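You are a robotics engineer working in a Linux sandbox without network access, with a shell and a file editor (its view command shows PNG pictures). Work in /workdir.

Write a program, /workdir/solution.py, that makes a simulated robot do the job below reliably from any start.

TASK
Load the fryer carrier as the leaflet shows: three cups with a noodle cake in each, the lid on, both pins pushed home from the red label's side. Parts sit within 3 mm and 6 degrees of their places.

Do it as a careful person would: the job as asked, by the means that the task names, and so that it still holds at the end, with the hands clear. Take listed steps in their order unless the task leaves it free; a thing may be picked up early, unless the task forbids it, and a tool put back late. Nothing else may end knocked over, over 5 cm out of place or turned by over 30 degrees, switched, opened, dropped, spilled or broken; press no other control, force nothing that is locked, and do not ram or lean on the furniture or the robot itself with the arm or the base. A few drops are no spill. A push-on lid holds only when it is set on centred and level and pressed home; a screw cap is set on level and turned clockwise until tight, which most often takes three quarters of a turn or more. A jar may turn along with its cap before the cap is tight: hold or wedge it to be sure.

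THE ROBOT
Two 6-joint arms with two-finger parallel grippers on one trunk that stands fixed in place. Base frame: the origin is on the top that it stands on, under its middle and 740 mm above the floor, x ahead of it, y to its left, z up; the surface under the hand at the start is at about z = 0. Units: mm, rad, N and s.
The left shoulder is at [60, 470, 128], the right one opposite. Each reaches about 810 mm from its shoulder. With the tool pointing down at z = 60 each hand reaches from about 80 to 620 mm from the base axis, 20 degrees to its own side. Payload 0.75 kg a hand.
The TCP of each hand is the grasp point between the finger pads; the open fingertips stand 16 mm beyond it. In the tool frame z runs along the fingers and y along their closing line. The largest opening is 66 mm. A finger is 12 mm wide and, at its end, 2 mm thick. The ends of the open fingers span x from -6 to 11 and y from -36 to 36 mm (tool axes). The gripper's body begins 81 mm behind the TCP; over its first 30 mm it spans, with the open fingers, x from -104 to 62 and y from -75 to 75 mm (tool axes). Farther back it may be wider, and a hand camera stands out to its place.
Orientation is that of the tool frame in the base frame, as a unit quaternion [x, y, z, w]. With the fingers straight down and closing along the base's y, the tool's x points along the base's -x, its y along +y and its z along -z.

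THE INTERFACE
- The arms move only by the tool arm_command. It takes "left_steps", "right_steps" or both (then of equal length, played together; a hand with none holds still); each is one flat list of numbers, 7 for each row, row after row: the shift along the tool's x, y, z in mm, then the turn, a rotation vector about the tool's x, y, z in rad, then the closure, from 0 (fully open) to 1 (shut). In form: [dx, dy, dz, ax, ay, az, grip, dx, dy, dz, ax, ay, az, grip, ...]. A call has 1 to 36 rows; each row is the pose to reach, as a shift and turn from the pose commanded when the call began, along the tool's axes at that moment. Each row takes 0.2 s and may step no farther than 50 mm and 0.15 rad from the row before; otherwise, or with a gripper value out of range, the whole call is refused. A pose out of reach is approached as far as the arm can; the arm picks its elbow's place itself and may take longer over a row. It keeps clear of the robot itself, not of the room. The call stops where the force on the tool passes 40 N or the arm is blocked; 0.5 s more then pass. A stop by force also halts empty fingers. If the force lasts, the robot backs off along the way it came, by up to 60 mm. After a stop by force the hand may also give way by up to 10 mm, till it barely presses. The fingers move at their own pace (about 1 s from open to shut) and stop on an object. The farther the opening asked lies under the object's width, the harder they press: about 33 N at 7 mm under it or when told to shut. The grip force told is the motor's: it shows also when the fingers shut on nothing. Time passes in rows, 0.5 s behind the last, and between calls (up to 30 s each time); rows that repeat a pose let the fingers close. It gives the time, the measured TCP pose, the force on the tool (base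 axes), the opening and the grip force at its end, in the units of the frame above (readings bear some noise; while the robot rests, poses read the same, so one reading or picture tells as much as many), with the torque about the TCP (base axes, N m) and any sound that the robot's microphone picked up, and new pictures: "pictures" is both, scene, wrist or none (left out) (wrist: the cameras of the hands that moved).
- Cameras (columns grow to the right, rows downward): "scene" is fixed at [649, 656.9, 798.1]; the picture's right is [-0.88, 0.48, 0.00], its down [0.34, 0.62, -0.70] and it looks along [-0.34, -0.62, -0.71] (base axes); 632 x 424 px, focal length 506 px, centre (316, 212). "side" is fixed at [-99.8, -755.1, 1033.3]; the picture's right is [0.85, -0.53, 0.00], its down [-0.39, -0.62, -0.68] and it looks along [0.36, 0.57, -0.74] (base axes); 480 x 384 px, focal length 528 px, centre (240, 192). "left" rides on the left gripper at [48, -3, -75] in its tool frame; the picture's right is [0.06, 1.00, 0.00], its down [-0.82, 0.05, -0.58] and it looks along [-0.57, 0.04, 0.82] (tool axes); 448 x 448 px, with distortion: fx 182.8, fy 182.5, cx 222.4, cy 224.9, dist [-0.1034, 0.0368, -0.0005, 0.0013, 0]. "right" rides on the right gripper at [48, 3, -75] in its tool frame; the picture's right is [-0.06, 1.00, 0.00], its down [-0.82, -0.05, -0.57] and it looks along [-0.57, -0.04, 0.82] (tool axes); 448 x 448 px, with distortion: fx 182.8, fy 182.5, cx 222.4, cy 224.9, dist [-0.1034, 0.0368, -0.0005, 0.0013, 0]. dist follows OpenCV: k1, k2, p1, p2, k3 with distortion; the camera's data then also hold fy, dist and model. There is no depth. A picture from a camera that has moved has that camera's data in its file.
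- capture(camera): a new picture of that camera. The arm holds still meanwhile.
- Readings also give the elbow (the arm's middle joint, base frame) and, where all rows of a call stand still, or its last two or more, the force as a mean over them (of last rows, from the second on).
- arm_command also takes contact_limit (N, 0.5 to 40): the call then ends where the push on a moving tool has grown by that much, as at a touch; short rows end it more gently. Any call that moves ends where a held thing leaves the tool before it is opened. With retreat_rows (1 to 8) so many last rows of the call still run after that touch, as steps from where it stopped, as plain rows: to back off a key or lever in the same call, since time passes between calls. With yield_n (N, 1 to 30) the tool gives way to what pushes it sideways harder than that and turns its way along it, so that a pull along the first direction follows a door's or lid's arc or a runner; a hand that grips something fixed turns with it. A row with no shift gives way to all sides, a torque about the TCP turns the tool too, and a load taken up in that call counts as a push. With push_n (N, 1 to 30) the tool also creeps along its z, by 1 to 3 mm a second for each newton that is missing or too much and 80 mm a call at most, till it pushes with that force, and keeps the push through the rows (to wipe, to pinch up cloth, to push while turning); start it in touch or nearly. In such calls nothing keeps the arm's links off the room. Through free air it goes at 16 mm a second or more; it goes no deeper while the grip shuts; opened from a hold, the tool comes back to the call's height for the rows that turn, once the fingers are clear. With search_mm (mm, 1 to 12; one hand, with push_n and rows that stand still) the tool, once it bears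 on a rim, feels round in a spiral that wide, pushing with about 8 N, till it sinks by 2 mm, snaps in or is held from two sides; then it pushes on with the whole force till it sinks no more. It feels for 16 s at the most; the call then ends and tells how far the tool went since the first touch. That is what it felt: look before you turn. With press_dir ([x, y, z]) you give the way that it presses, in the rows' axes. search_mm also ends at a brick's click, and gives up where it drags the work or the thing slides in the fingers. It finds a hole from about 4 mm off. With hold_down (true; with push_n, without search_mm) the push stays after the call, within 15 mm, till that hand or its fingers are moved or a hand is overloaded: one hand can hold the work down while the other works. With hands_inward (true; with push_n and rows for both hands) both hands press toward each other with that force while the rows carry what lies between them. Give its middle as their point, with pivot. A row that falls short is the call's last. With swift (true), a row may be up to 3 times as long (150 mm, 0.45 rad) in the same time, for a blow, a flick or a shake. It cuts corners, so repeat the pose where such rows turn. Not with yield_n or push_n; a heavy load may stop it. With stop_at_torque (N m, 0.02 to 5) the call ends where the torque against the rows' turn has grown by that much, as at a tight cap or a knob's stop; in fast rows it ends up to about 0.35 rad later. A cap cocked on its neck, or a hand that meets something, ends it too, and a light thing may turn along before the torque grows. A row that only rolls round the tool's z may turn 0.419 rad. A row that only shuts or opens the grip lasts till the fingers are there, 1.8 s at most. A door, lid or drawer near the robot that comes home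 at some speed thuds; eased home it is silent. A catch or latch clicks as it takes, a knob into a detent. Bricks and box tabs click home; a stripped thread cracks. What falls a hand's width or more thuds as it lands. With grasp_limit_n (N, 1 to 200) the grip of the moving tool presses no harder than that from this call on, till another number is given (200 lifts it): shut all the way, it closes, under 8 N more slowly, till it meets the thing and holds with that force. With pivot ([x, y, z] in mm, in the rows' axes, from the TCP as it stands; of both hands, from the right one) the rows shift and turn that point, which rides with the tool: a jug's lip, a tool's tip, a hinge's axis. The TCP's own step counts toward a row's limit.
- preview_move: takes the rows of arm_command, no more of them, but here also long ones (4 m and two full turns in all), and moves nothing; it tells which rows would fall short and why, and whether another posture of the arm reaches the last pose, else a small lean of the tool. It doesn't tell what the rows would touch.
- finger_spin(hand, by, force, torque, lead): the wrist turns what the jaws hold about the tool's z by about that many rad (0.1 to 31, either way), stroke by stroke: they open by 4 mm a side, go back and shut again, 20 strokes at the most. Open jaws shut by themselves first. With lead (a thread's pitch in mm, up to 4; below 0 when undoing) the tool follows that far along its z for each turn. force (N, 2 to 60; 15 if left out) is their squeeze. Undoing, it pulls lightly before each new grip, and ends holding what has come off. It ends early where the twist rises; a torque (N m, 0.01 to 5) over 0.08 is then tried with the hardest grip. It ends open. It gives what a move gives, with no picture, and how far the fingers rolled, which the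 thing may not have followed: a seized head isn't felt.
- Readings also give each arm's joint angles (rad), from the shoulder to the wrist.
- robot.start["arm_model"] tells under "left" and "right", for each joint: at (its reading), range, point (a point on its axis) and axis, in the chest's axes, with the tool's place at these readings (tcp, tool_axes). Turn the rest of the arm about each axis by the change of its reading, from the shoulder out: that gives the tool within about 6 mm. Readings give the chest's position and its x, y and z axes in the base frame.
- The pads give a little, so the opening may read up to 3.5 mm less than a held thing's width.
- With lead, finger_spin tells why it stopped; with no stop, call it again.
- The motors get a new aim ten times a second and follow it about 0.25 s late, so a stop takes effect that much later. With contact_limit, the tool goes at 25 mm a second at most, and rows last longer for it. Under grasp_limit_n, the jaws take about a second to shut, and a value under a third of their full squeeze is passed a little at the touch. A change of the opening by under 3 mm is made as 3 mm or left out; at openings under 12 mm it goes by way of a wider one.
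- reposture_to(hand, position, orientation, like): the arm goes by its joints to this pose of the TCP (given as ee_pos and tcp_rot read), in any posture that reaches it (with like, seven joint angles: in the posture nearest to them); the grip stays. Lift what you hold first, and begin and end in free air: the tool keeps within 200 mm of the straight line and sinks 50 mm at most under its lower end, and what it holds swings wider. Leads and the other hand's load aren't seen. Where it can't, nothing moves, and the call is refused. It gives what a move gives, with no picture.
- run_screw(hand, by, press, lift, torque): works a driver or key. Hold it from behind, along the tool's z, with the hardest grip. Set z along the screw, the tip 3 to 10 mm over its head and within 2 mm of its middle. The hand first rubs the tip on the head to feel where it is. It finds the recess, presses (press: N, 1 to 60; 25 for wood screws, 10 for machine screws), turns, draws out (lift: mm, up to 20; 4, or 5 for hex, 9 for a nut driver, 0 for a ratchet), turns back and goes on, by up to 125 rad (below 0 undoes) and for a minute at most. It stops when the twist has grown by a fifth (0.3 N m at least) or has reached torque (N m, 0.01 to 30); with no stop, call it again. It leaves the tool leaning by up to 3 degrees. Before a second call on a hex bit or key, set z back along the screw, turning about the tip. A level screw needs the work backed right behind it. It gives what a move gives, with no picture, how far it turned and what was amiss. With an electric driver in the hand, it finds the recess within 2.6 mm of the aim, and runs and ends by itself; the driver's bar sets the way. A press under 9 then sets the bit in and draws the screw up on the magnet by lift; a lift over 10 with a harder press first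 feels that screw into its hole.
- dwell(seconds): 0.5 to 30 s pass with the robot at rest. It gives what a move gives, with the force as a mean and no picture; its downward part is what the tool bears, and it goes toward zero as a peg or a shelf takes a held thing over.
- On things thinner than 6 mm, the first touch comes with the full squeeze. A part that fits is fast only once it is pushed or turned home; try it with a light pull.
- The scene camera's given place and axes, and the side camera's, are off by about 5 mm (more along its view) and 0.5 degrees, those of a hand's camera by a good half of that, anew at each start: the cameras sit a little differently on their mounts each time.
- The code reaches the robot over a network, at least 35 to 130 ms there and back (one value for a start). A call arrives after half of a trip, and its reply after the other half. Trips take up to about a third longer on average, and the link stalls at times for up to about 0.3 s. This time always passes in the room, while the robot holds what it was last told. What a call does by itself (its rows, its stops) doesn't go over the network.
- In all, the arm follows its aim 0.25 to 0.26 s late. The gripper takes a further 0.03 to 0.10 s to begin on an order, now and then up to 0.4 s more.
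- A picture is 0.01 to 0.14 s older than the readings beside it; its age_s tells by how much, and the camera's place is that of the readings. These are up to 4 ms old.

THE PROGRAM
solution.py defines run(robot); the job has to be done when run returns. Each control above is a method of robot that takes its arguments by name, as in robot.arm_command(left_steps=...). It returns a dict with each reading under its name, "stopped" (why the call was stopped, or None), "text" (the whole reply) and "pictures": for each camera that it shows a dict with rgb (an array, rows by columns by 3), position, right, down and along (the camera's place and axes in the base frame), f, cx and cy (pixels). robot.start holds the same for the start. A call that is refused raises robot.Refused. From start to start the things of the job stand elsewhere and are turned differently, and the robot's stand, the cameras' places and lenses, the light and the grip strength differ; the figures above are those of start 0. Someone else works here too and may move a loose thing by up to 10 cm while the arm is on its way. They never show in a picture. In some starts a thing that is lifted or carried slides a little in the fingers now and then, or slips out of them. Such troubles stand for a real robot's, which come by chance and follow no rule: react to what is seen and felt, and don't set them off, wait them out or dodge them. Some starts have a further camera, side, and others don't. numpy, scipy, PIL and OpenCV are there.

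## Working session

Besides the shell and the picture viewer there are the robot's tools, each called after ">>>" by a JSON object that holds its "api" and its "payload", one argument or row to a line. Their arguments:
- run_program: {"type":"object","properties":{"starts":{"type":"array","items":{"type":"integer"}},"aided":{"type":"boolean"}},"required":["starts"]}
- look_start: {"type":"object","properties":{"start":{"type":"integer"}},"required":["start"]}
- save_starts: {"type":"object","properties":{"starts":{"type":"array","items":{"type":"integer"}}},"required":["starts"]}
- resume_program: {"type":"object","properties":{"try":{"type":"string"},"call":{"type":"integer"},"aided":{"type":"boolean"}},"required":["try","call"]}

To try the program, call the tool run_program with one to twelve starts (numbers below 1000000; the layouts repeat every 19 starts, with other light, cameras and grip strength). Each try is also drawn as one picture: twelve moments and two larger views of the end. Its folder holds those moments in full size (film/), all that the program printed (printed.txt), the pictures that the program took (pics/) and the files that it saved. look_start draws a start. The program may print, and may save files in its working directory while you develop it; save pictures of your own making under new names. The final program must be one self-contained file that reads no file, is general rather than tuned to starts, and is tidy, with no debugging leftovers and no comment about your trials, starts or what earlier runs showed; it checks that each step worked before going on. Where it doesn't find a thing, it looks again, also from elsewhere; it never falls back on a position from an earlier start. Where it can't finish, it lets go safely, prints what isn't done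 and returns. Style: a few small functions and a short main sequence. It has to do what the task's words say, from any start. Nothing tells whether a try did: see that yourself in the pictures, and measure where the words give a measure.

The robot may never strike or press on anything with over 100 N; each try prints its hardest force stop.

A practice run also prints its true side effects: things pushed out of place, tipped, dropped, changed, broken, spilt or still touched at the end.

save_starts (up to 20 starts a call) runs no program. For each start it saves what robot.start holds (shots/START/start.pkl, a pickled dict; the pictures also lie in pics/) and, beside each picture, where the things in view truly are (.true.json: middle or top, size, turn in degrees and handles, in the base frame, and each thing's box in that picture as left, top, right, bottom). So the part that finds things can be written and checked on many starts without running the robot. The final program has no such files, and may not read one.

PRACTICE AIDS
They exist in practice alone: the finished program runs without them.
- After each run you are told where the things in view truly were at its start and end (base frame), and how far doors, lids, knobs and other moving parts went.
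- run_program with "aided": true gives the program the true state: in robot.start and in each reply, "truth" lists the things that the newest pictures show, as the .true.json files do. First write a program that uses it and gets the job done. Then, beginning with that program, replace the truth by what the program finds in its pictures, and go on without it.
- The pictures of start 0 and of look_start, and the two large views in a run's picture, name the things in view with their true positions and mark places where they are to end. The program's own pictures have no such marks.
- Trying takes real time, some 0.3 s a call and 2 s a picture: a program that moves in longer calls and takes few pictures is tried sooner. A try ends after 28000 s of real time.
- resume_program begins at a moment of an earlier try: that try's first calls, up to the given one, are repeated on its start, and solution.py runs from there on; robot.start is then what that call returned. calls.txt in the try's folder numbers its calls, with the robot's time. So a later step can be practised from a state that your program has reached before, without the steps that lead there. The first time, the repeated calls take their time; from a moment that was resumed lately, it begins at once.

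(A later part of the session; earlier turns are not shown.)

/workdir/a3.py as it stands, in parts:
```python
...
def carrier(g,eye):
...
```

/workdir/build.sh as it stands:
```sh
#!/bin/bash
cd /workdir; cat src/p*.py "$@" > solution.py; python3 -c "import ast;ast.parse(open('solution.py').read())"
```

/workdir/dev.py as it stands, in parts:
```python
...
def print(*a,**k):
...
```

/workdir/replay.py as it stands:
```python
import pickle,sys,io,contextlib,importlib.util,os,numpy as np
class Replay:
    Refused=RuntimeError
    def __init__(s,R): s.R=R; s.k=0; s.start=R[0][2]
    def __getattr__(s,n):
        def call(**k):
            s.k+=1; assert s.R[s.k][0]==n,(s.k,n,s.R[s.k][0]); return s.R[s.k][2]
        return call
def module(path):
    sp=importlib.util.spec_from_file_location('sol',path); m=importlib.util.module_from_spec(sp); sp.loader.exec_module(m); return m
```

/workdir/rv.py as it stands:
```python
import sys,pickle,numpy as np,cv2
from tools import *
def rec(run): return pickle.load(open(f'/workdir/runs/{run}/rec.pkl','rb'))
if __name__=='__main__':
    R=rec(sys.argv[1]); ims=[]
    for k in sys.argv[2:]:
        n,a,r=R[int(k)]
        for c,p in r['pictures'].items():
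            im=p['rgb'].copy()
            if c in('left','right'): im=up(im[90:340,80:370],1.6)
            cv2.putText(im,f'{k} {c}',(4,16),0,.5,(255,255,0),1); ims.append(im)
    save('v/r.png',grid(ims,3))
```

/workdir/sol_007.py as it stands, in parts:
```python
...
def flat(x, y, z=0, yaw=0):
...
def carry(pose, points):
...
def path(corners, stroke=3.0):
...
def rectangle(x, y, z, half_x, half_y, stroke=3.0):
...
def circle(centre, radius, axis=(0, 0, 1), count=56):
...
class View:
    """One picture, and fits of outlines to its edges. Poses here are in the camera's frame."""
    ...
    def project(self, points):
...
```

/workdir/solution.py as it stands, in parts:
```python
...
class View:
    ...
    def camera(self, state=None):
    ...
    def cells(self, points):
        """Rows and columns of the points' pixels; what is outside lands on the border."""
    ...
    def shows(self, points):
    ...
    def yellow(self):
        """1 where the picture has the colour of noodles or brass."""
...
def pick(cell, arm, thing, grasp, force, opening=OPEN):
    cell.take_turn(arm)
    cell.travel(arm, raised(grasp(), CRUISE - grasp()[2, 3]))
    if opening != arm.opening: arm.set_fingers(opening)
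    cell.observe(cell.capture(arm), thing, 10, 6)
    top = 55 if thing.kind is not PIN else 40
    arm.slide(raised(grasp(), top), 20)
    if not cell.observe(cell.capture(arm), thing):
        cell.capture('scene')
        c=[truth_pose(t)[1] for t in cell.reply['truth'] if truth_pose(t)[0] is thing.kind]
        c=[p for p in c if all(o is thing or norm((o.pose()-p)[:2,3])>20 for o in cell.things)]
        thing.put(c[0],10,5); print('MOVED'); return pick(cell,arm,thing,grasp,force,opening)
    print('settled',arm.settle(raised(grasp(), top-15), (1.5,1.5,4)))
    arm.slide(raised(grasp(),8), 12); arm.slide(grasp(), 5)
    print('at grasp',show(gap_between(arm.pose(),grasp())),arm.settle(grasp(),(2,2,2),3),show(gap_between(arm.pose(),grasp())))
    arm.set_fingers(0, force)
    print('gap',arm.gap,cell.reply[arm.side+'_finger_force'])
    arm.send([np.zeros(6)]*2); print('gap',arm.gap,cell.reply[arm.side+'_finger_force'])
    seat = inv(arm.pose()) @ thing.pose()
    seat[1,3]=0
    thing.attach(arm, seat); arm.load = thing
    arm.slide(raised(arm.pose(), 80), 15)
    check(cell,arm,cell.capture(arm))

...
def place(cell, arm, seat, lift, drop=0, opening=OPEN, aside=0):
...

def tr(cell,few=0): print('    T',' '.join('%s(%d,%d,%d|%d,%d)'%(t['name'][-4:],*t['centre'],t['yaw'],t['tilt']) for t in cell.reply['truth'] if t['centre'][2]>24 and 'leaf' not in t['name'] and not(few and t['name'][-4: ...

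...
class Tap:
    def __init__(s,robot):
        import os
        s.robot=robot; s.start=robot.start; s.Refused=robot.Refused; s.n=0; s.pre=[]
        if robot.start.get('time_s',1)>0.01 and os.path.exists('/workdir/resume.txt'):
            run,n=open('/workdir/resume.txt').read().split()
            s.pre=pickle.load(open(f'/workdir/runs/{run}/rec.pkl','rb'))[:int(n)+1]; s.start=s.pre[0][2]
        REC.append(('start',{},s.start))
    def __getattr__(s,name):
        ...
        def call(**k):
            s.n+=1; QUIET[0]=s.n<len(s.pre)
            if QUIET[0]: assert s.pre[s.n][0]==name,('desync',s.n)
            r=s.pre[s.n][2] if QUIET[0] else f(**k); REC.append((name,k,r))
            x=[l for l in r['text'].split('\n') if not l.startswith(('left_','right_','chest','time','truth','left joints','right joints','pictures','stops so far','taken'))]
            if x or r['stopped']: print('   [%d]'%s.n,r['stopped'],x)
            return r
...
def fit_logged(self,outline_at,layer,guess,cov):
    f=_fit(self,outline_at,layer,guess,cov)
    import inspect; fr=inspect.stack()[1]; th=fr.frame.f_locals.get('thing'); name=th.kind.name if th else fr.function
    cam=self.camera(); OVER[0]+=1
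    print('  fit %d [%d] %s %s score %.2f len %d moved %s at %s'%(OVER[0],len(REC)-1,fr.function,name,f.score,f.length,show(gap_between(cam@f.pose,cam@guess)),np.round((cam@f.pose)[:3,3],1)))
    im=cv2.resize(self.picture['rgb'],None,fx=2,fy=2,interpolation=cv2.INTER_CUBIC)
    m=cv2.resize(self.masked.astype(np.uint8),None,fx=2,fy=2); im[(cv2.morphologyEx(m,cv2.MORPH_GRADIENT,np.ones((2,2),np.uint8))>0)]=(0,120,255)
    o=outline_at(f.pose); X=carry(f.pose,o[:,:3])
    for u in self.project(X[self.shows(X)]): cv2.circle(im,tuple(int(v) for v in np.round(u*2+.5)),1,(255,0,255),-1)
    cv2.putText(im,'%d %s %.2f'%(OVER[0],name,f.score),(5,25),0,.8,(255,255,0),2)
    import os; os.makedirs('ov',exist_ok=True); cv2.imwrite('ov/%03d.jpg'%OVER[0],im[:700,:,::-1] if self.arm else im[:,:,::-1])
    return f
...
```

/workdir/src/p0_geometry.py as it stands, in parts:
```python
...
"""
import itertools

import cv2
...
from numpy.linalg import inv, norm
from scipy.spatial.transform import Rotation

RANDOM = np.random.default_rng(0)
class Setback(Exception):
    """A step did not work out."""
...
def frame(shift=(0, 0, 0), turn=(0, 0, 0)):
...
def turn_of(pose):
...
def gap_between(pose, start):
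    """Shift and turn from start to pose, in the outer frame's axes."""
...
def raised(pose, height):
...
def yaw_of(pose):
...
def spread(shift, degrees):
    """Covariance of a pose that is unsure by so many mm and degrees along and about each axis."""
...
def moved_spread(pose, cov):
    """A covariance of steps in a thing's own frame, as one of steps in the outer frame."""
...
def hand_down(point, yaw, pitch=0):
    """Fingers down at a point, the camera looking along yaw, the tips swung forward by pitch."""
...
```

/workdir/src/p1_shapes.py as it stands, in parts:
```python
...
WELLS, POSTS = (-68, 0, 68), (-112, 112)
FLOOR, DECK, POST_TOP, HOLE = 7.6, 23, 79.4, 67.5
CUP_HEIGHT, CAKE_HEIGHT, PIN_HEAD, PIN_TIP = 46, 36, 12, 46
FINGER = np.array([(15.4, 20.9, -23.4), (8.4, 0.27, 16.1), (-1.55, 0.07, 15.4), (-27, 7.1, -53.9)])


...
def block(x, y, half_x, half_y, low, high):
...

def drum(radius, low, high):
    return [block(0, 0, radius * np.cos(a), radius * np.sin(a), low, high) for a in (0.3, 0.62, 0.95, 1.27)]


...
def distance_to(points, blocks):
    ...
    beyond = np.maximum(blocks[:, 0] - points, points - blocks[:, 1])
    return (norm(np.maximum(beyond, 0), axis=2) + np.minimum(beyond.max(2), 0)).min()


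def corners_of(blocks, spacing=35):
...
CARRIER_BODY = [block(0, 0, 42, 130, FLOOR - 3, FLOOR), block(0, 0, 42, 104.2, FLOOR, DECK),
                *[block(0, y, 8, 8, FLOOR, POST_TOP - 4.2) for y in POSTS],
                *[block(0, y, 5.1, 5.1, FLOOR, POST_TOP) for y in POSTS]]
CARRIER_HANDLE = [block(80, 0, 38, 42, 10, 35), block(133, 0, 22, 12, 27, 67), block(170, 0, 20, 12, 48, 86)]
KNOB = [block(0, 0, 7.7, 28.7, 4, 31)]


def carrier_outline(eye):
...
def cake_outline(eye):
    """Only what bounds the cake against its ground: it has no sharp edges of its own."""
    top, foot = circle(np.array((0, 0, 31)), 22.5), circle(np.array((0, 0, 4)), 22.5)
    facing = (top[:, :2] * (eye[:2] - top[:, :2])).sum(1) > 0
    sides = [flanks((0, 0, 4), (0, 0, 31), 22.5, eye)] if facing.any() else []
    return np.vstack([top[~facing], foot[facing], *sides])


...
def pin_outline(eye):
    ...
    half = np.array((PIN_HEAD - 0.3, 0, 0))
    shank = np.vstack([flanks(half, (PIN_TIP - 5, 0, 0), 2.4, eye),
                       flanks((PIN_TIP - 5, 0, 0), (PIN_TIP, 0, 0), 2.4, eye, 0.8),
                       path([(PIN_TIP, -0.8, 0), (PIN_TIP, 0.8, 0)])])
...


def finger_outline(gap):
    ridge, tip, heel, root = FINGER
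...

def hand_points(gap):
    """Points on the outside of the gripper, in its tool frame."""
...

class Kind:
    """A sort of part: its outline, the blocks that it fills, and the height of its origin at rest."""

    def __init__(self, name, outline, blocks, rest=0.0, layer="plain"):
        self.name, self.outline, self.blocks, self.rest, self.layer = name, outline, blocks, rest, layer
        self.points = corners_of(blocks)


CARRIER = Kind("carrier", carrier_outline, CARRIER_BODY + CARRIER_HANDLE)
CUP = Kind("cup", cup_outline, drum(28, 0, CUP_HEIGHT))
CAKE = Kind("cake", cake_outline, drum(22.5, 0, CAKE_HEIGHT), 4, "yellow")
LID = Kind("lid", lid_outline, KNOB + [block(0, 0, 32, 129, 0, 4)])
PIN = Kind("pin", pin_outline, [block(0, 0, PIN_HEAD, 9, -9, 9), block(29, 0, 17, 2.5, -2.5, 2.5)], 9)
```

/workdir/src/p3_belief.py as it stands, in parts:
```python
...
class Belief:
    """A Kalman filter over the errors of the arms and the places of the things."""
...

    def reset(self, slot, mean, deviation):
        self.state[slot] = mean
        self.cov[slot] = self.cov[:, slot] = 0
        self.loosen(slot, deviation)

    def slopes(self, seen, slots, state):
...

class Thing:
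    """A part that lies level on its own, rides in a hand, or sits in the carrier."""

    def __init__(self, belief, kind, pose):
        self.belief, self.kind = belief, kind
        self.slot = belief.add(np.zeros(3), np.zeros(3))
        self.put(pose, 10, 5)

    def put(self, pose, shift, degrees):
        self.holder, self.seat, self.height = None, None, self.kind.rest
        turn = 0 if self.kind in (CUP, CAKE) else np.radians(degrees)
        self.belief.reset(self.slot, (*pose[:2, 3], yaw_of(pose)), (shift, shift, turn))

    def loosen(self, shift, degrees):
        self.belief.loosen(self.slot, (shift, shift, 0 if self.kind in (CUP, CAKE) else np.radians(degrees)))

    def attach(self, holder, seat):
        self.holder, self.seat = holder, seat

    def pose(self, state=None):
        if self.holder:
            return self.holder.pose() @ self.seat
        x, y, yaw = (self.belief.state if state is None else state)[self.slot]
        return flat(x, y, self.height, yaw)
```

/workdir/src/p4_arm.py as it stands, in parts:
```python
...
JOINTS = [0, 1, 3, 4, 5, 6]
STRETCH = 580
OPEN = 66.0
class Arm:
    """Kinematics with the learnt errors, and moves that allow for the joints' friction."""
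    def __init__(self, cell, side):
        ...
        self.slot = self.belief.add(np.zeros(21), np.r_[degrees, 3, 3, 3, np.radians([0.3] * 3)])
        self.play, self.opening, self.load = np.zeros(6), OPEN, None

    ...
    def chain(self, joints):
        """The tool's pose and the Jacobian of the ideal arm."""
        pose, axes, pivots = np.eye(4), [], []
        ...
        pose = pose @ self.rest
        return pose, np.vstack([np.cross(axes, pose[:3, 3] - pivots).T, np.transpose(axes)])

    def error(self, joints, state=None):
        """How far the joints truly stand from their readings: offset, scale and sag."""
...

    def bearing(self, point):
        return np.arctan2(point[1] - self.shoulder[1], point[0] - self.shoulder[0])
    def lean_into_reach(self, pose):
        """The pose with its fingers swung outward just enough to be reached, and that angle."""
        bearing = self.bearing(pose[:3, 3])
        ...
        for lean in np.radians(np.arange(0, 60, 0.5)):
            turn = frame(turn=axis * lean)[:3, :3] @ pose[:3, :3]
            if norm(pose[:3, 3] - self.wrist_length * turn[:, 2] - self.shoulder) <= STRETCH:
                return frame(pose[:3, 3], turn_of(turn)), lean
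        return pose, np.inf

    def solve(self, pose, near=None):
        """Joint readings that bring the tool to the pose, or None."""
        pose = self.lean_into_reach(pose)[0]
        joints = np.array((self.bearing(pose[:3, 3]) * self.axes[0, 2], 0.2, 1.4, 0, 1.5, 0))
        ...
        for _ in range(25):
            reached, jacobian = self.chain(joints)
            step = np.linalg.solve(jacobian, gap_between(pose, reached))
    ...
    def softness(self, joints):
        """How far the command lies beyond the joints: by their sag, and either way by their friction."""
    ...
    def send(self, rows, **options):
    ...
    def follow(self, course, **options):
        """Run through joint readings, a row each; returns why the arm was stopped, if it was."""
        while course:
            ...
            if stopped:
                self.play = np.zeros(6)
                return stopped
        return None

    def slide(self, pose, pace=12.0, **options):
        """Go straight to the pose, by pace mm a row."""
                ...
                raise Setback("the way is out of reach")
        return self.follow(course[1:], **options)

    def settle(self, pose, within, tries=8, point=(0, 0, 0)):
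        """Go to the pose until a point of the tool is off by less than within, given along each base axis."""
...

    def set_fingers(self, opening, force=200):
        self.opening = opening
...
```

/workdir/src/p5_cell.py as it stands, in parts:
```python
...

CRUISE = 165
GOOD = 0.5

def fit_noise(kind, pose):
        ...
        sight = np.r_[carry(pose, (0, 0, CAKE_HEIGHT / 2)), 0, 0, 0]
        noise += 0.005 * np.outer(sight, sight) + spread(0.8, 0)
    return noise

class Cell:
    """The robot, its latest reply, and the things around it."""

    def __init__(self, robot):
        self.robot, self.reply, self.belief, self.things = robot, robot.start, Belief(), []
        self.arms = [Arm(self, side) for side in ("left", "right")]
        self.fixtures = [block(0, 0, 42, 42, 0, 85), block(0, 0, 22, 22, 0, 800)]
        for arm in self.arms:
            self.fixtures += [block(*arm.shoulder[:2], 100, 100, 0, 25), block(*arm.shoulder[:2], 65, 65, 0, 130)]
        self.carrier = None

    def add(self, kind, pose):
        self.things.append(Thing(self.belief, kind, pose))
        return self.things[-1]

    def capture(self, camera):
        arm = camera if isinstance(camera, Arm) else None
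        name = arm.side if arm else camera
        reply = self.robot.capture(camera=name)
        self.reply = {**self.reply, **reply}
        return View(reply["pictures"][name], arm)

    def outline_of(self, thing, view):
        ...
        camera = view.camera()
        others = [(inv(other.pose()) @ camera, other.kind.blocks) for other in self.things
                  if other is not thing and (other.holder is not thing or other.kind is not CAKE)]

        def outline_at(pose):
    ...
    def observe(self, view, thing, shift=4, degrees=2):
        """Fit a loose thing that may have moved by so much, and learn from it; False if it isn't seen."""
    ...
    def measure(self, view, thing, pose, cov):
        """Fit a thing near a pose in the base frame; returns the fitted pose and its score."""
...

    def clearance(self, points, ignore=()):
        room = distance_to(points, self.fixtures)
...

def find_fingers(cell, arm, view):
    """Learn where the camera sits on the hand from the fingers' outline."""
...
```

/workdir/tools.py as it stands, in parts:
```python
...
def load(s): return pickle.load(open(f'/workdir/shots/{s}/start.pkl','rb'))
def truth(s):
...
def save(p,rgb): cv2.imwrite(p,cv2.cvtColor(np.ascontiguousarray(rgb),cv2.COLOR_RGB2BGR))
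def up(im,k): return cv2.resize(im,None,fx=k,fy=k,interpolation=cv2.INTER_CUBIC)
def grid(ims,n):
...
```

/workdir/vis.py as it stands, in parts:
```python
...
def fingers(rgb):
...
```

>>> {"api": "resume_program", "payload": {
  "try": "008_start0",
  "call": 221,
  "aided": true
}}

```text
start 0: the program ran to its end; ended at 367 s after 38 calls; force stops 0; side effects: none; picture: runs/009_start0/film.png
truly, at the start (base frame, mm): fryer carrier middle [364.0, 50.0, 43.0], turned -90.0 degrees; perforated steel cup middle [294.0, 276.0, 23.0], turned -109.0 degrees; small noodle cake middle [247.0, -193.0, 22.0], turned -97.0 degrees; perforated steel cup middle [254.0, 415.0, 23.0], turned -97.0 degrees; small noodle cake middle [302.0, -275.0, 22.0], turned -57.0 degrees; perforated steel cup middle [194.0, 26.0, 23.0], turned -5.0 degrees; small noodle cake middle [376.0, -208.0, 22.0], turned -17.0 degrees; carrier lid middle [541.0, 280.0, 16.0], turned 165.0 degrees; brass locking pin middle [188.0, 247.0, 9.0], turned -64.0 degrees; brass locking pin middle [169.0, 172.0, 9.0], turned 120.0 degrees; white cake dish middle [307.0, -237.0, 8.0], turned -97.0 degrees; leaflet middle [610.0, -162.0, 133.0], turned -87.0 degrees
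truly, at the end (base frame, mm): fryer carrier middle [374.0, 55.0, 43.0], turned -93.0 degrees; perforated steel cup middle [296.0, -10.0, 31.0], turned -147.0 degrees; small noodle cake middle [247.0, -193.0, 22.0], turned -97.0 degrees; perforated steel cup middle [299.0, 58.0, 31.0], turned -157.0 degrees; small noodle cake middle [302.0, -275.0, 22.0], turned -57.0 degrees; perforated steel cup middle [302.0, 126.0, 31.0], turned -9.0 degrees; small noodle cake middle [376.0, -208.0, 22.0], turned -17.0 degrees; carrier lid middle [299.0, 58.0, 70.0], turned 87.0 degrees; brass locking pin middle [301.0, 170.0, 67.0], turned -93.0 degrees; brass locking pin middle [169.0, 172.0, 9.0], turned 120.0 degrees; white cake dish middle [307.0, -237.0, 8.0], turned -97.0 degrees; leaflet middle [610.0, -162.0, 133.0], turned -87.0 degrees
```

```bash
cd /workdir && d=$(ls -d runs/* | tail -1); echo $d; sed -n '/CLAMP/,$p' $d/log.txt | cut -c1-330
```

```text
runs/009_start0
```

```bash
cd /workdir && d=runs/009_start0; ls $d; cat $d/log.txt | cut -c1-250 | head -40
```

```text
calls.txt
film
film.png
log.txt
moves.pkl
ov
pics
printed.txt
rec.pkl
solution.py
  fit 1 [0] find_fingers find_fingers score 0.78 len 380 moved [-1.2 -0.8 -1.1] [-0.2 -0.1 -0.4] at [281.3  66.7 278. ]
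  fit 2 [0] find_fingers find_fingers score 0.79 len 403 moved [-3.1 -3.1  1. ] [0.1 0.1 0.1] at [ 270.6 -228.6  304.8]
  fit 63 [229] observe carrier score 0.73 len 533 moved [-0.   1.  -1.2] [ 0.1 -0.1 -0.1] at [299.1  58.9  -1.2]
  fit 64 [231] observe carrier score 0.71 len 560 moved [-0.  -0.6 -0.2] [ 0.  -0.2 -0.2] at [299.3  57.5  -0.2]
    T rier(376,54,43|-93,0)  pin(292,171,67|-91,2)
[ 0.1  0.3 -0.6] [-0.  -0.  -0.2]
    T rier(376,54,43|-93,0)  pin(292,171,67|-91,2)
5 54.0 4.7 238
    T rier(376,54,43|-93,0)  pin(292,171,67|-91,2)
8 52.8 6.9 241
    T rier(376,54,43|-93,0)  pin(293,171,67|-92,2)
12 47.1 8.3 244
    T rier(375,54,43|-93,0)  pin(298,171,67|-92,2)
16 40.7 16.4 247
    T rier(374,55,43|-93,0)  pin(301,170,67|-92,1)
20 40.7 19.8 250
    T rier(374,55,43|-93,0)  pin(301,170,67|-92,1)
25 40.7 19.8 253
    T rier(374,55,43|-93,0)  pin(301,170,67|-92,1)
200 40.3 31.6 256
    T rier(374,55,43|-93,0)  pin(301,170,67|-93,2)
    T rier(374,55,43|-93,0)  cup(296,-10,31|-147,0)  cup(299,58,31|-157,0)  cup(302,126,31|-9,0)  lid(299,58,70|87,0)  pin(301,170,67|-93,2)
  fit 65 [259] observe carrier score 0.74 len 517 moved [-2.   0.2 -0.3] [ 0.1 -0.1  0.8] at [297.2  58.1  -0.3]
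  fit 66 [259] measure pin score 0.71 len 247 moved [-0.2 -0.4  0.6] [-2.6 -0.1  0.9] at [282.7 170.5  68.1]
seated [-0.2 -0.4  0.5] [-2.6 -0.2  0.9]
```

```bash
cd /workdir && python3 - <<'E'
from rv import *
R=rec('009_start0')
for k in list(range(170,175))+list(range(221,227)):
    n,a,r=R[k]
    if n=='arm_command' and 'right_steps' in a: print(k,np.round(a['right_steps'][-7:],1),r['right_ee_pos'],r['right_finger_gap'],r['right_force'],[l for l in r['text'].split('\n') if not l.startswith(('left','right','chest','time','truth','stops'))])
from replay import *
m=module('sol_007.py'); cams=pickle.load(open('cams6.pkl','rb')); R=rec('006_start0')
ims=[]
for k,h in ((3,'right'),(14,'left'),(92,'right')):
    p=R[k][2]['pictures'][h]; v=m.View(p); cam=cams[k][0]; im=p['rgb'].copy()
    def draw(T,o,col=(255,0,255)):
        X=m.carry(m.inv(cam)@T,o[:,:3]); X=X[X[:,2]>20]
        for u in v.project(X): cv2.circle(im,tuple(int(round(x)) for x in u),0,col,-1)
    draw(m.flat(610,-161,0,np.radians(3)),m.path([(-96,-210,0),(-96,210,0),(39,210,265),(39,-210,265),(-96,-210,0)],6))
    draw(m.flat(307,-236,0,np.radians(-7)),m.rectangle(0,0,16,125,95,5))
    ims.append(im)
p=R[0][2]['pictures']['scene']; v=m.View(p); cam=v.given; im=p['rgb'].copy()
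draw(m.flat(610,-161,0,np.radians(3)),m.path([(-96,-210,0),(-96,210,0),(39,210,265),(39,-210,265),(-96,-210,0)],6))
draw(m.flat(307,-236,0,np.radians(-7)),m.rectangle(0,0,16,125,95,5))
for y in(470,-470):
    for r,z in((100,25),(65,130)): draw(m.flat(60,y),m.circle(np.array((0,0,z)),r),(0,255,255))
ims.append(im)
save('v/r.png',grid([up(i,1.3) for i in [ims[0],ims[2]]]+[ims[1],ims[3]],2))
E
```

```text
170 [24.2  6.1 26.1 -0.   0.   0.   0.4] [285.2, 36.9, 72.2] 39.9 [2.2, 2.4, 5.4] []
171 [0. 0. 0. 0. 0. 0. 1.] [285.0, 37.6, 72.0] 15.6 [2.5, 3.4, 6.9] []
173 [0. 0. 0. 0. 0. 0. 1.] [287.4, 44.6, 70.9] 15.6 [-4.2, -10.5, 27.7] []
222 [0.  0.  0.  0.  0.  0.  0.4] [294.6, 48.3, 70.7] 39.5 [-4.1, -8.0, 28.3] []
223 [-63.9  -9.1 -61.5   0.   -0.   -0.    0.4] [290.5, 43.4, 81.7] 39.5 [-0.9, -0.2, -8.0] []
224 [-49.6  -4.8 -60.8   0.    0.    0.    0.4] [290.3, 43.4, 160.2] 39.5 [0.7, 0.2, -6.8] []
225 [ 362.3   -7.5 -377.2    0.5    0.7    1.5    0.4] [312.5, -475.6, 226.9] 39.5 [10.6, 1.5, 4.4] []
```

View /workdir/v/r.png

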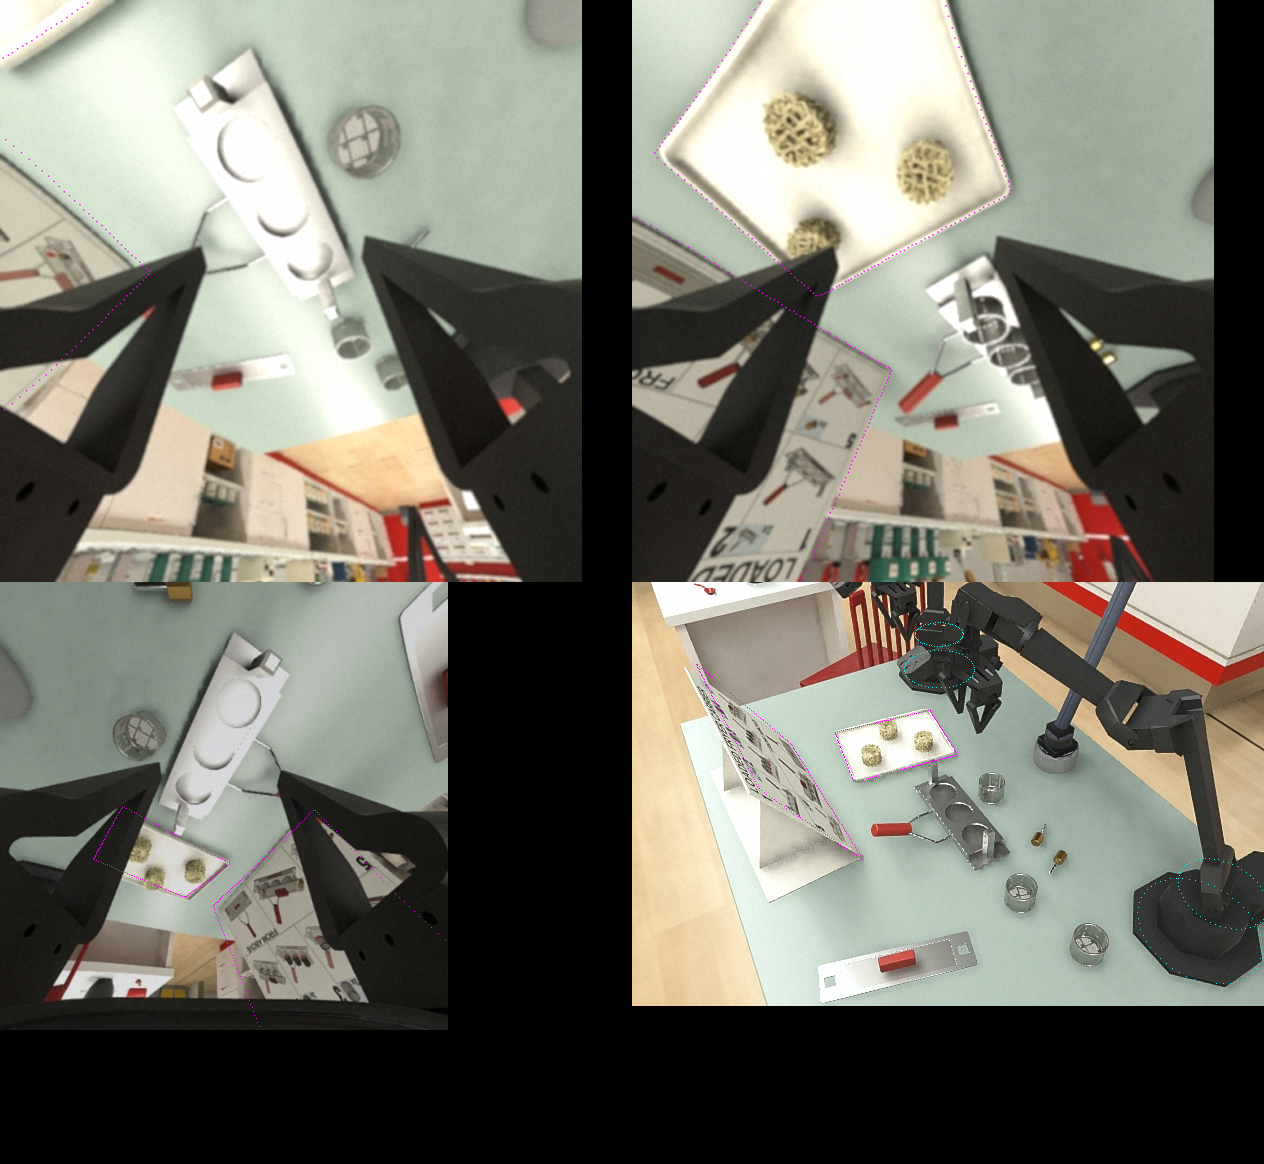

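```bash
cd /workdir && python3 - <<'E'
def sub(f,a,b):
    s=open(f).read(); assert a in s,(f,a); open(f,'w').write(s.replace(a,b))
f='src/p1_shapes.py'
sub(f,"""CUP_HEIGHT, CAKE_HEIGHT, PIN_HEAD, PIN_TIP = 46, 36, 12, 46
""","""CUP_HEIGHT, CAKE_HEIGHT, PIN_HEAD, PIN_TIP = 46, 36, 12, 46
RIM, SHANK = FLOOR + CUP_HEIGHT, PIN_TIP - PIN_HEAD
""")
sub(f,"""def drum(radius, low, high):
    return [block(0, 0, radius * np.cos(a), radius * np.sin(a), low, high) for a in (0.3, 0.62, 0.95, 1.27)]
""","""def drum(radius, low, high, x=0, y=0):
    return [block(x, y, radius * np.cos(a), radius * np.sin(a), low, high) for a in (0.3, 0.62, 0.95, 1.27)]
""")
sub(f,"np.minimum(beyond.max(2), 0)).min()","np.minimum(beyond.max(2), 0)).min(0)")
sub(f,"""    top, foot = circle(np.array((0, 0, 31)), 22.5), circle(np.array((0, 0, 4)), 22.5)
""","""    top, foot = circle(np.array((0, 0, 31)), 23), circle(np.array((0, 0, 4)), 23)
""")
sub(f,"(0, 0, 31), 22.5, eye)","(0, 0, 31), 23, eye)")
sub(f,"PIN_TIP - 5, 0, 0), 2.4, eye)","PIN_TIP - 5, 0, 0), 2.7, eye)")
sub(f,"(PIN_TIP, 0, 0), 2.4, eye, 0.8)","(PIN_TIP, 0, 0), 2.7, eye, 0.8)")
sub(f,"""def finger_outline(gap):""","""def dish_outline(eye):
    return rectangle(0, 0, 16, 124, 94, 6)


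def leaflet_outline(eye):
    return path([(-96, -210, 0), (-96, 210, 0), (39, 210, 265), (39, -210, 265), (-96, -210, 0)], 8)


def finger_outline(gap):""")
s=open(f).read(); s=s[:s.index("class Kind:")]+'''class Kind:
    """A sort of thing. It looks the same at so many turns round its upright; mark is a point of its colour."""

    def __init__(self, name, outline, blocks, turns, mark=(0, 0, 0), colour=None, rest=0.0):
        self.name, self.outline, self.blocks, self.turns = name, outline, blocks, turns
        self.mark, self.colour, self.rest = np.array(mark, float), colour, rest
        self.layer = "yellow" if outline is cake_outline else "plain"
        self.points = corners_of(blocks)
        self.radius = norm(self.points, axis=1).max()


ROUND = 24
CARRIER = Kind("carrier", carrier_outline, CARRIER_BODY + CARRIER_HANDLE, 1, (150, 0, 57), "red")
CUP = Kind("cup", cup_outline, drum(28, 0, CUP_HEIGHT), ROUND)
CAKE = Kind("cake", cake_outline, drum(22.5, 0, CAKE_HEIGHT), ROUND, (0, 0, 20), "yellow", 4)
LID = Kind("lid", lid_outline, KNOB + [block(0, 0, 32, 129, 0, 4)], 2, (0, 0, 22), "red")
PIN = Kind("pin", pin_outline, [block(0, 0, PIN_HEAD, 9, -9, 9), block(29, 0, 17, 2.7, -2.7, 2.7)], 1,
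           colour="yellow", rest=9)
DISH = Kind("dish", dish_outline, [block(0, 0, 125, 95, 0, 3), *[block(x, 0, 3, 95, 0, 16) for x in (-122, 122)],
                                   *[block(0, y, 125, 3, 0, 16) for y in (-92, 92)]], 2)
LEAFLET = Kind("leaflet", leaflet_outline,
               [block(z / 3.9, 0, 96 - z / 3.9, 210, z, z + 27) for z in range(0, 260, 27)], 1)

'''
open(f,'w').write(s)

f='src/p3_belief.py'
s=open(f).read(); s=s[:s.index("class Thing:")]+'''class Thing:
    """A thing that lies level on its own, rides in a hand, or sits in the carrier."""

    def __init__(self, belief, kind):
        self.belief, self.kind = belief, kind
        self.slot = belief.add(np.zeros(3), np.zeros(3))
        self.found, self.holder, self.seat = False, None, None

    def put(self, pose, shift, degrees):
        self.found, self.holder, self.seat = True, None, None
        self.belief.reset(self.slot, (*pose[:2, 3], yaw_of(pose)))
        self.loosen(shift, degrees)

    def loosen(self, shift, degrees):
        self.belief.loosen(self.slot, (shift, shift, np.radians(degrees) * (self.kind.turns < ROUND)))

    def attach(self, holder, seat):
        self.holder, self.seat = holder, seat

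    def lose(self):
        self.found, self.holder, self.seat = False, None, None

    def pose(self, state=None):
        if self.holder:
            return self.holder.pose() @ self.seat
        x, y, yaw = (self.belief.state if state is None else state)[self.slot]
        return flat(x, y, self.kind.rest, yaw)

'''
s=s.replace('''    def reset(self, slot, mean, deviation):
        self.state[slot] = mean
        self.cov[slot] = self.cov[:, slot] = 0
        self.loosen(slot, deviation)
''','''    def reset(self, slot, mean):
        self.state[slot] = mean
        self.cov[slot] = self.cov[:, slot] = 0
''')
open(f,'w').write(s)

f='src/p4_arm.py'
sub(f,'''"""The tool's pose and the Jacobian of the ideal arm."""''','''"""The ideal arm's tool pose, its Jacobian, and a point on each joint's axis."""''')
sub(f,"np.transpose(axes)])\n","np.transpose(axes)]), pivots\n")
sub(f,"reached, jacobian = self.chain(joints)","reached, jacobian, _ = self.chain(joints)")
sub(f,'''    def bearing(self, point):''','''    def hull(self, joints, gap):
        """Spheres around the hand and the forearm: a centre and a radius each."""
        tool, _, pivots = self.chain(joints + self.error(joints))
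        hand = carry(tool, hand_points(round(gap)))
        links = path([pivots[2], pivots[4], carry(tool, (0, 0, -115))], 35)[:, :3]
        return np.vstack([np.c_[hand, np.zeros(len(hand))], np.c_[links, np.full(len(links), 42)]])

    def stretch(self, pose):
        return norm(carry(pose, (0, 0, -self.wrist_length)) - self.shoulder)

    def bearing(self, point):''')
sub(f,'''            turn = frame(turn=axis * lean)[:3, :3] @ pose[:3, :3]
            if norm(pose[:3, 3] - self.wrist_length * turn[:, 2] - self.shoulder) <= STRETCH:
                return frame(pose[:3, 3], turn_of(turn)), lean
        return pose, np.inf
''','''            leaning = frame(turn=axis * lean) @ pose
            leaning[:3, 3] = pose[:3, 3]
            if self.stretch(leaning) <= STRETCH:
                return leaning
        return pose
''')
sub(f,'''"""The pose with its fingers swung outward just enough to be reached, and that angle."""''','''"""The pose with its fingers swung outward just enough to be reached."""''')
sub(f,"self.lean_into_reach(pose)[0]","self.lean_into_reach(pose)")
sub(f,"STRETCH = 580","STRETCH = 585")
sub(f,'''        return self.follow(course[1:], **options)
''','''        self.follow(course[1:], **options)
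''')
sub(f,'''"""Run through joint readings, a row each; returns why the arm was stopped, if it was."""''','''"""Run through joint readings, a row each."""''')
sub(f,'''                self.play = np.zeros(6)
                return stopped
        return None
''','''                self.play = np.zeros(6)
                raise Setback(f"the {self.side} arm {stopped}")
''')
sub(f,'''    def set_fingers(''','''    def rise(self, height, pace=15.0):
        """Go straight up to a height."""
        pose = raised(self.pose(), height - self.pose()[2, 3])
        for _ in range(3):
            if self.pose()[2, 3] < height - 12:
                self.slide(pose, pace)

    def set_fingers(''')
sub('src/p1_shapes.py',"def hand_points(gap):","@functools.cache\ndef hand_points(gap):")
sub('src/p0_geometry.py',"import itertools\n","import collections\nimport functools\nimport itertools\n")

f='src/p5_cell.py'
s=open(f).read()
a=s.index("class Cell:"); b=s.index("    def capture(")
s=s[:a]+'''class Cell:
    """The robot, its latest reply, and the things around it."""

    def __init__(self, robot):
        self.robot, self.reply, self.belief = robot, robot.start, Belief()
        self.arms = [Arm(self, side) for side in ("left", "right")]
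        self.fixed_cameras = [name for name in ("scene", "side") if name in robot.start["pictures"]]
        self.fixtures = drum(44, 0, 85) + drum(25, 0, 800)
        for arm in self.arms:
            self.fixtures += drum(105, 0, 22, *arm.shoulder[:2]) + drum(70, 0, 90, *arm.shoulder[:2])
        kinds = [CARRIER, LEAFLET, LID, DISH, *[CAKE] * 3, *[CUP] * 3, *[PIN] * 2]
        self.things = [Thing(self.belief, kind) for kind in kinds]
        self.carrier, _, self.lid = self.things[:3]

    def known(self, kind=None):
        return [thing for thing in self.things if thing.found and kind in (None, thing.kind)
                and (thing.holder is not self.carrier or self.carrier.found)]

    def other(self, arm):
        return self.arms[arm is self.arms[0]]

'''+s[b:]
s=s.replace('''        reply = self.robot.capture(camera=name)
        self.reply = {**self.reply, **reply}
        return View(reply["pictures"][name], arm)
''','''        return View(self.robot.capture(camera=name)["pictures"][name], arm)
''')
s=s.replace('''        others = [(inv(other.pose()) @ camera, other.kind.blocks) for other in self.things
                  if other is not thing and (other.holder is not thing or other.kind is not CAKE)]
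''','''        others = [(inv(other.pose()) @ camera, other.kind.blocks) for other in self.known() if other is not thing]
        others += [(inv(arm.pose()) @ camera, HAND) for arm in self.arms if arm is not view.arm and view.fresh()]
''')
s=s.replace("if arm is not view.arm and view.fresh()]","if arm is not view.arm]")
a=s.index("    def clearance("); b=s.index("def find_fingers")
s=s[:a]+'''    def clearance(self, spheres, ignore=(), other_arm=None):
        """The least room between some spheres and what stands on the table, or the spheres of another arm."""
        points, radii = spheres[:, :3], spheres[:, 3]
        rooms = [60, (distance_to(points, self.fixtures) - radii).min()]
        for thing in self.known():
            local = carry(inv(thing.pose()), points)
            if thing not in ignore and (norm(local, axis=1) - radii).min() < thing.kind.radius + 60:
                rooms.append((distance_to(local, thing.kind.blocks) - radii).min())
        if other_arm is not None:
            rooms.append((cdist(points, other_arm[:, :3]) - radii[:, None] - other_arm[:, 3]).min() - 20)
        return min(rooms)

    def room_on(self, arm, course):
        """The least room that the arm and its load have along a course of joint readings."""
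        other, rooms = self.other(arm), []
        for joints in course:
            spheres = arm.hull(joints, arm.gap)
            if arm.load:
                load = carry(arm.tool(joints) @ arm.load.seat, arm.load.kind.points)
                spheres = np.vstack([spheres, np.c_[load, np.zeros(len(load))]])
            rooms.append(self.clearance(spheres, [arm.load], other.hull(other.joints, other.gap)))
        return min(rooms)

    def travel(self, arm, pose):
        """Go over the things to a pose high above the table, drawing in as far as the way needs."""
        arm.rise(CRUISE - 10, 25)
        start, goal = arm.joints, arm.solve(pose)
        if goal is None:
            raise Setback("a place is out of reach")
        sweep = abs(goal - start)
        count = int(max(sweep[:3].max() / 0.06, (sweep[5] + sweep[0]) / 0.11, sweep.max() / 0.11)) + 2
        shares = (1 - np.cos(np.arange(1, count + 1) / count * np.pi)) / 2
        enough = min(20, self.room_on(arm, [start, goal]) - 3)
        options = []
        for draw_in in (min(0.3, 0.3 * sweep[0]), 0.5, 0.8, 1):
            course = [start + share * (goal - start) for share in shares]
            for joints, share in zip(course, shares):
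                joints[[1, 2, 4]] += draw_in * np.sin(np.pi * share) * (DRAWN_IN - joints[[1, 2, 4]])
            options.append((self.room_on(arm, course[::2]), course))
            if options[-1][0] > enough:
                break
        arm.follow(max(options, key=lambda option: option[0])[1])

    def park(self, arm):
        pose = hand_down((arm.shoulder[0] + 250, arm.shoulder[1], 230), 0)
        if norm(gap_between(pose, arm.pose())[:3]) > 40:
            self.travel(arm, pose)

    def go_above(self, arm, pose):
        """Bring the arm over a pose, with the other arm out of the way unless it holds the carrier."""
        if not self.other(arm).bracing:
            self.park(self.other(arm))
        self.travel(arm, raised(pose, max(CRUISE - pose[2, 3], 0)))


'''+s[b:]
s=s.replace("CRUISE = 165\n","CRUISE, DRAWN_IN = 165, (-0.45, 2.0, 1.59)\n")
s=s.replace("noise += 0.005 * np.outer(sight, sight) + spread(0.8, 0)","noise += 0.04 * np.outer(sight, sight) + moved_spread(pose, spread(0.7, (3, 3, 0)))")
open(f,'w').write(s)
sub('src/p0_geometry.py',"from scipy.spatial.transform","from scipy.spatial.distance import cdist\nfrom scipy.spatial.transform")
sub('src/p4_arm.py',"self.play, self.opening, self.load = np.zeros(6), OPEN, None","self.play, self.opening, self.load, self.bracing = np.zeros(6), OPEN, None, False")
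sub('src/p1_shapes.py',"KNOB = [block(0, 0, 7.7, 28.7, 4, 31)]\n","KNOB = [block(0, 0, 7.7, 28.7, 4, 31)]\nHAND = [block(0, 0, 12, 25, -20, 16), block(0, 0, 28, 45, -81, -20), block(0, 0, 65, 75, -220, -81)]\n")
E
cat > src/p6_search.py <<'E'
# ---------------------------------------------------------------- finding things

# Bearing from the left shoulder, radius and the camera's heading; the right arm mirrors them.
LOOKOUTS = ((-0.95, 380, -0.5), (-1.45, 270, -2.5), (-0.55, 430, 0.1), (-0.1, 370, -0.2), (-0.3, 240, -1.7))
# Back from the carrier, aside of it, height, heading and pitch.
CALIBRATION = ((30, 0, 200, 0, 0), (10, 30, 150, 1.2, 0), (10, -30, 150, -1.2, 0), (110, 0, 145, 0, 0.3),
               (50, 0, 145, 0.4, -0.1))


def lookout(arm, bearing, radius, heading, height=310):
    return flat(*arm.shoulder[:2], 0, bearing) @ frame((radius, 0, height), (0, -0.25, 0)) \
        @ hand_down((0, 0, 0), heading - bearing)


def look_around(cell, arms):
    """Pictures of the whole table, from places that differ a little each time."""
    views = []
    for arm in arms:
        side = np.sign(arm.shoulder[1])
        for bearing, radius, heading in LOOKOUTS + RANDOM.uniform(-1, 1, (len(LOOKOUTS), 3)) * (0.05, 15, 0.2):
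            cell.go_above(arm, lookout(arm, side * bearing, radius, side * heading))
            views.append(cell.capture(arm))
        cell.park(arm)
    return views + [cell.capture(name) for name in cell.fixed_cameras]


def identify(cell, views, kinds=None):
    pass


def find_missing(cell, views=(), kinds=(CARRIER, CUP, CAKE, LID, PIN)):
    """Look, and look again from elsewhere, until all things of these kinds are found."""
    for rounds_left in (2, 1, 0):
        identify(cell, views, kinds)
        missing = {thing.kind.name for thing in cell.things if not thing.found and thing.kind in kinds}
        if not missing:
            return
        if rounds_left:
            views = look_around(cell, cell.arms)
    raise Setback("not found: " + ", ".join(sorted(missing)))


def calibrate(cell, arm):
    """Learn the arm's errors by looking at the carrier from several sides."""
    seen = 0
    for back, aside, height, heading, pitch in CALIBRATION:
        centre = cell.carrier.pose()[:3, 3]
        radius = min(norm((centre - arm.shoulder)[:2]), 570) - back
        pose = flat(*arm.shoulder[:2], 0, arm.bearing(centre)) @ hand_down((radius, aside, height), heading, pitch)
        joints = arm.solve(pose)
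        if joints is not None and cell.clearance(arm.hull(joints, OPEN)) > 25:
            cell.park(cell.other(arm))
            cell.travel(arm, pose)
            seen += cell.observe(cell.capture(arm), cell.carrier, 1, 0.5)
    if seen < 3:
        cell.carrier.lose()
        raise Setback("the carrier is not seen well")


E
cat > src/p7_moves.py <<'E'
# ---------------------------------------------------------------- choosing grasps

# Height and heading of the pinch on the part, the width felt, the opening, the force, and the height over
# its seat at which the part is lined up.
Grasp = collections.namedtuple("Grasp", "height heading width opening force entry")
GRASPS = {CUP: Grasp(33, 0, 55, OPEN, 12, 21), CAKE: Grasp(27, 0, 40, OPEN, 3, 48),
          LID: Grasp(17, np.pi / 2, 15.6, 40, 200, 31), PIN: Grasp(1.5, 0, 17.5, 36, 200, 0)}
PINCH = frame((2.5, 0, 10))
PITCHES = (0.05, 0.25, 0.45, 0.62, 0.78, 0.9)
Plan = collections.namedtuple("Plan", "cost arm thing grip")


def grip_on(kind, pitch, reverse=False):
    """The tool's pose in the part's frame."""
    return hand_down((0, 0, GRASPS[kind].height), GRASPS[kind].heading + np.pi * reverse, pitch) @ inv(PINCH)


def turns_of(kind):
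    return [flat(0, 0, 0, 2 * np.pi * k / kind.turns) for k in range(kind.turns)]


def effort(cell, arm, pose, gap, ignore=(), other_arm=None):
    """How awkward a pose of the hand is; infinite where it can't be taken."""
    stretch = arm.stretch(pose)
    joints = arm.solve(pose) if 200 < stretch < STRETCH - 8 else None
    if joints is None or arm.solve(raised(pose, CRUISE - pose[2, 3]), joints) is None:
        return np.inf
    room = cell.clearance(arm.hull(joints, gap), ignore, other_arm)
    if room < 1:
        return np.inf
    tilt = np.arccos(-pose[2, 2])
    return 10 / room + max(stretch - 520, 0) / 30 + tilt + abs(joints[3]) + (joints[5] / 2.7) ** 6


def best_turn(cell, arm, thing, pose, grip):
    """The easiest way to have the part at a pose with this grip: its effort, and the turn about the upright."""
    gap = GRASPS[thing.kind].opening
    return min(((effort(cell, arm, pose @ turn @ grip, gap, [thing]), turn) for turn in turns_of(thing.kind)),
               key=lambda option: option[0])


def plan_move(cell, thing, start, goal, arms, reverse=False):
    best = Plan(np.inf, None, thing, None)
    for arm, pitch in itertools.product(arms, PITCHES):
        grip = grip_on(thing.kind, pitch, reverse)
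        cost = best_turn(cell, arm, thing, goal, grip)[0] if 2 * pitch < best.cost else np.inf
        if cost + pitch < best.cost:
            more, turn = best_turn(cell, arm, thing, start, grip)
            if cost + more < best.cost:
                best = Plan(cost + more, arm, thing, turn @ grip)
    return best


def free_spots(cell, thing):
    """Bare places for the part, first those that both arms reach best."""
    spots = sorted(itertools.product(range(70, 500, 30), range(-300, 301, 30)),
                   key=lambda spot: max(norm(spot - arm.shoulder[:2]) for arm in cell.arms))
    for x, y in spots:
        poses = [flat(x, y, thing.kind.rest * (thing.kind is PIN), k * np.pi / 4)
                 for k in range(8 // thing.kind.turns or 1)]
        for pose in poses:
            points = carry(pose, thing.kind.points)
            if cell.clearance(np.c_[points, np.zeros(len(points))], [thing]) > 25:
                yield pose


def plan_relay(cell, things, goal, arms):
    """A move to a spot from which one of the arms can bring the part to the goal."""
    options = []
    for spot in itertools.islice(free_spots(cell, things[0]), 200):
        onward = plan_move(cell, things[0], spot, goal, arms).cost
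        for thing, reverse in itertools.product(things, (False, True)) if onward < np.inf else ():
            plan = plan_move(cell, thing, thing.pose(), spot, cell.arms, reverse)
            if plan.arm:
                options.append((plan.cost + onward, plan, spot))
        if len(options) >= 20:
            break
    if not options:
        raise Setback(f"no way to reach the {things[0].kind.name}")
    return min(options, key=lambda option: option[0])[1:]


# ---------------------------------------------------------------- handling

def check_load(cell, arm, view):
    """Measure how the part sits in the fingers."""
    thing = arm.load
    if abs(arm.gap - GRASPS[thing.kind].width) < 6:
        for shift, degrees in ((2, 3), (7, 15)):
            sliding = spread((shift, 0.4, shift), (1, degrees, 1))
            pose, score = cell.measure(view, thing, thing.pose(), moved_spread(inv(thing.seat) @ PINCH, sliding))
            if score > GOOD + 0.05:
                thing.seat = inv(arm.pose()) @ pose
                return
    raise Setback(f"the {thing.kind.name} has slipped")


def look(cell, arm, thing, shift=4, degrees=2):
    """Check the hand's load and the place of a thing on the table in a new picture."""
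    view = cell.capture(arm)
    if arm.load:
        check_load(cell, arm, view)
    if not cell.observe(view, thing, shift, degrees) and not cell.observe(view, thing, 12, 8):
        thing.lose()
        raise Setback(f"the {thing.kind.name} is not where it was")
    return view


def lower(arm, pose, within=1.5):
    """Go down to a pose without overshooting it; False if the hand is held up."""
    if arm.pose()[2, 3] > pose[2, 3] + 12:
        arm.slide(raised(pose, 7), 6)
    for _ in range(4):
        arm.slide(pose, 4)
        if arm.pose()[2, 3] < pose[2, 3] + within:
            return True
    return False


def pick(cell, plan):
    arm, thing, grasp = plan.arm, plan.thing, GRASPS[plan.thing.kind]
    over = thing.kind.points[:, 2].max() - grasp.height + 18
    cell.go_above(arm, thing.pose() @ plan.grip)
    arm.set_fingers(grasp.opening)
    planned = thing.pose()
    look(cell, arm, thing, 6, 4)
    arm.slide(raised(thing.pose() @ plan.grip, over + 15), 20)
    look(cell, arm, thing)
    pose = thing.pose() @ plan.grip
    if norm(gap_between(thing.pose(), planned)[:3]) > 3 and effort(cell, arm, pose, arm.gap, [thing]) == np.inf:
        raise Setback(f"the {thing.kind.name} needs another grasp")
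    arm.settle(raised(pose, over), (1.5, 1.5, 4))
    if not lower(arm, pose, 2):
        raise Setback(f"the hand doesn't get down to the {thing.kind.name}")
    arm.settle(pose, (2, 2, 2), 3)
    arm.set_fingers(0, grasp.force)
    if abs(arm.gap - grasp.width) > 5:
        raise Setback(f"the {thing.kind.name} was missed")
    seat = inv(arm.pose()) @ thing.pose()
    seat[1, 3] = 0
    arm.load = thing
    thing.attach(arm, seat)
    arm.rise(pose[2, 3] + 40, 8)
    check_load(cell, arm, cell.capture(arm))


def let_go(arm):
    opening = GRASPS[arm.load.kind].opening if arm.load else OPEN
    arm.set_fingers(opening)
    if arm.gap < opening - 5:
        arm.set_fingers(arm.gap - 4)
    arm.load = None
    arm.rise(arm.pose()[2, 3] + 65)


def put_down(cell, arm, spot):
    thing = arm.load
    spot = spot @ best_turn(cell, arm, thing, spot, inv(thing.seat))[1]
    cell.go_above(arm, spot @ inv(thing.seat))
    arm.slide(raised(spot @ inv(thing.seat), 30), 15)
    check_load(cell, arm, cell.capture(arm))
    lower(arm, raised(spot @ inv(thing.seat), -0.5))
    thing.put(thing.pose(), 3, 3)
    let_go(arm)


def empty_hand(cell, arm):
    """Set the arm's load down on the nearest bare place."""
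    if arm.load:
        spots = sorted(free_spots(cell, arm.load), key=lambda spot: norm((spot - arm.pose())[:2, 3]))
        for spot in spots:
            if best_turn(cell, arm, arm.load, spot, inv(arm.load.seat))[0] < 5:
                return put_down(cell, arm, spot)
        raise Setback(f"no room to set the {arm.load.kind.name} down")


def fetch(cell, kind, seat, arms):
    """Get a loose part into a hand that can bring it to its seat; returns that arm."""
    goal = cell.carrier.pose() @ seat
    for arm in cell.arms:
        if arm in arms and arm.load and arm.load.kind is kind:
            if best_turn(cell, arm, arm.load, goal, inv(arm.load.seat))[0] < np.inf:
                return arm
        empty_hand(cell, arm)
    loose = [thing for thing in cell.known(kind) if not thing.holder]
    if not loose:
        raise Setback(f"no {kind.name} is at hand")
    plan = min((plan_move(cell, thing, thing.pose(), goal, arms) for thing in loose), key=lambda plan: plan.cost)
    if not plan.arm:
        plan, spot = plan_relay(cell, loose, goal, arms)
        pick(cell, plan)
        put_down(cell, plan.arm, spot)
        return fetch(cell, kind, seat, arms)
    pick(cell, plan)
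    return plan.arm


E
cat > src/p8_job.py <<'E'
# ---------------------------------------------------------------- the steps of the job

def pin_seat(y, depth=SHANK):
    return flat(depth - 8 - PIN_TIP, y, HOLE)


def seated(cell, kind, y):
    return next((thing for thing in cell.known(kind)
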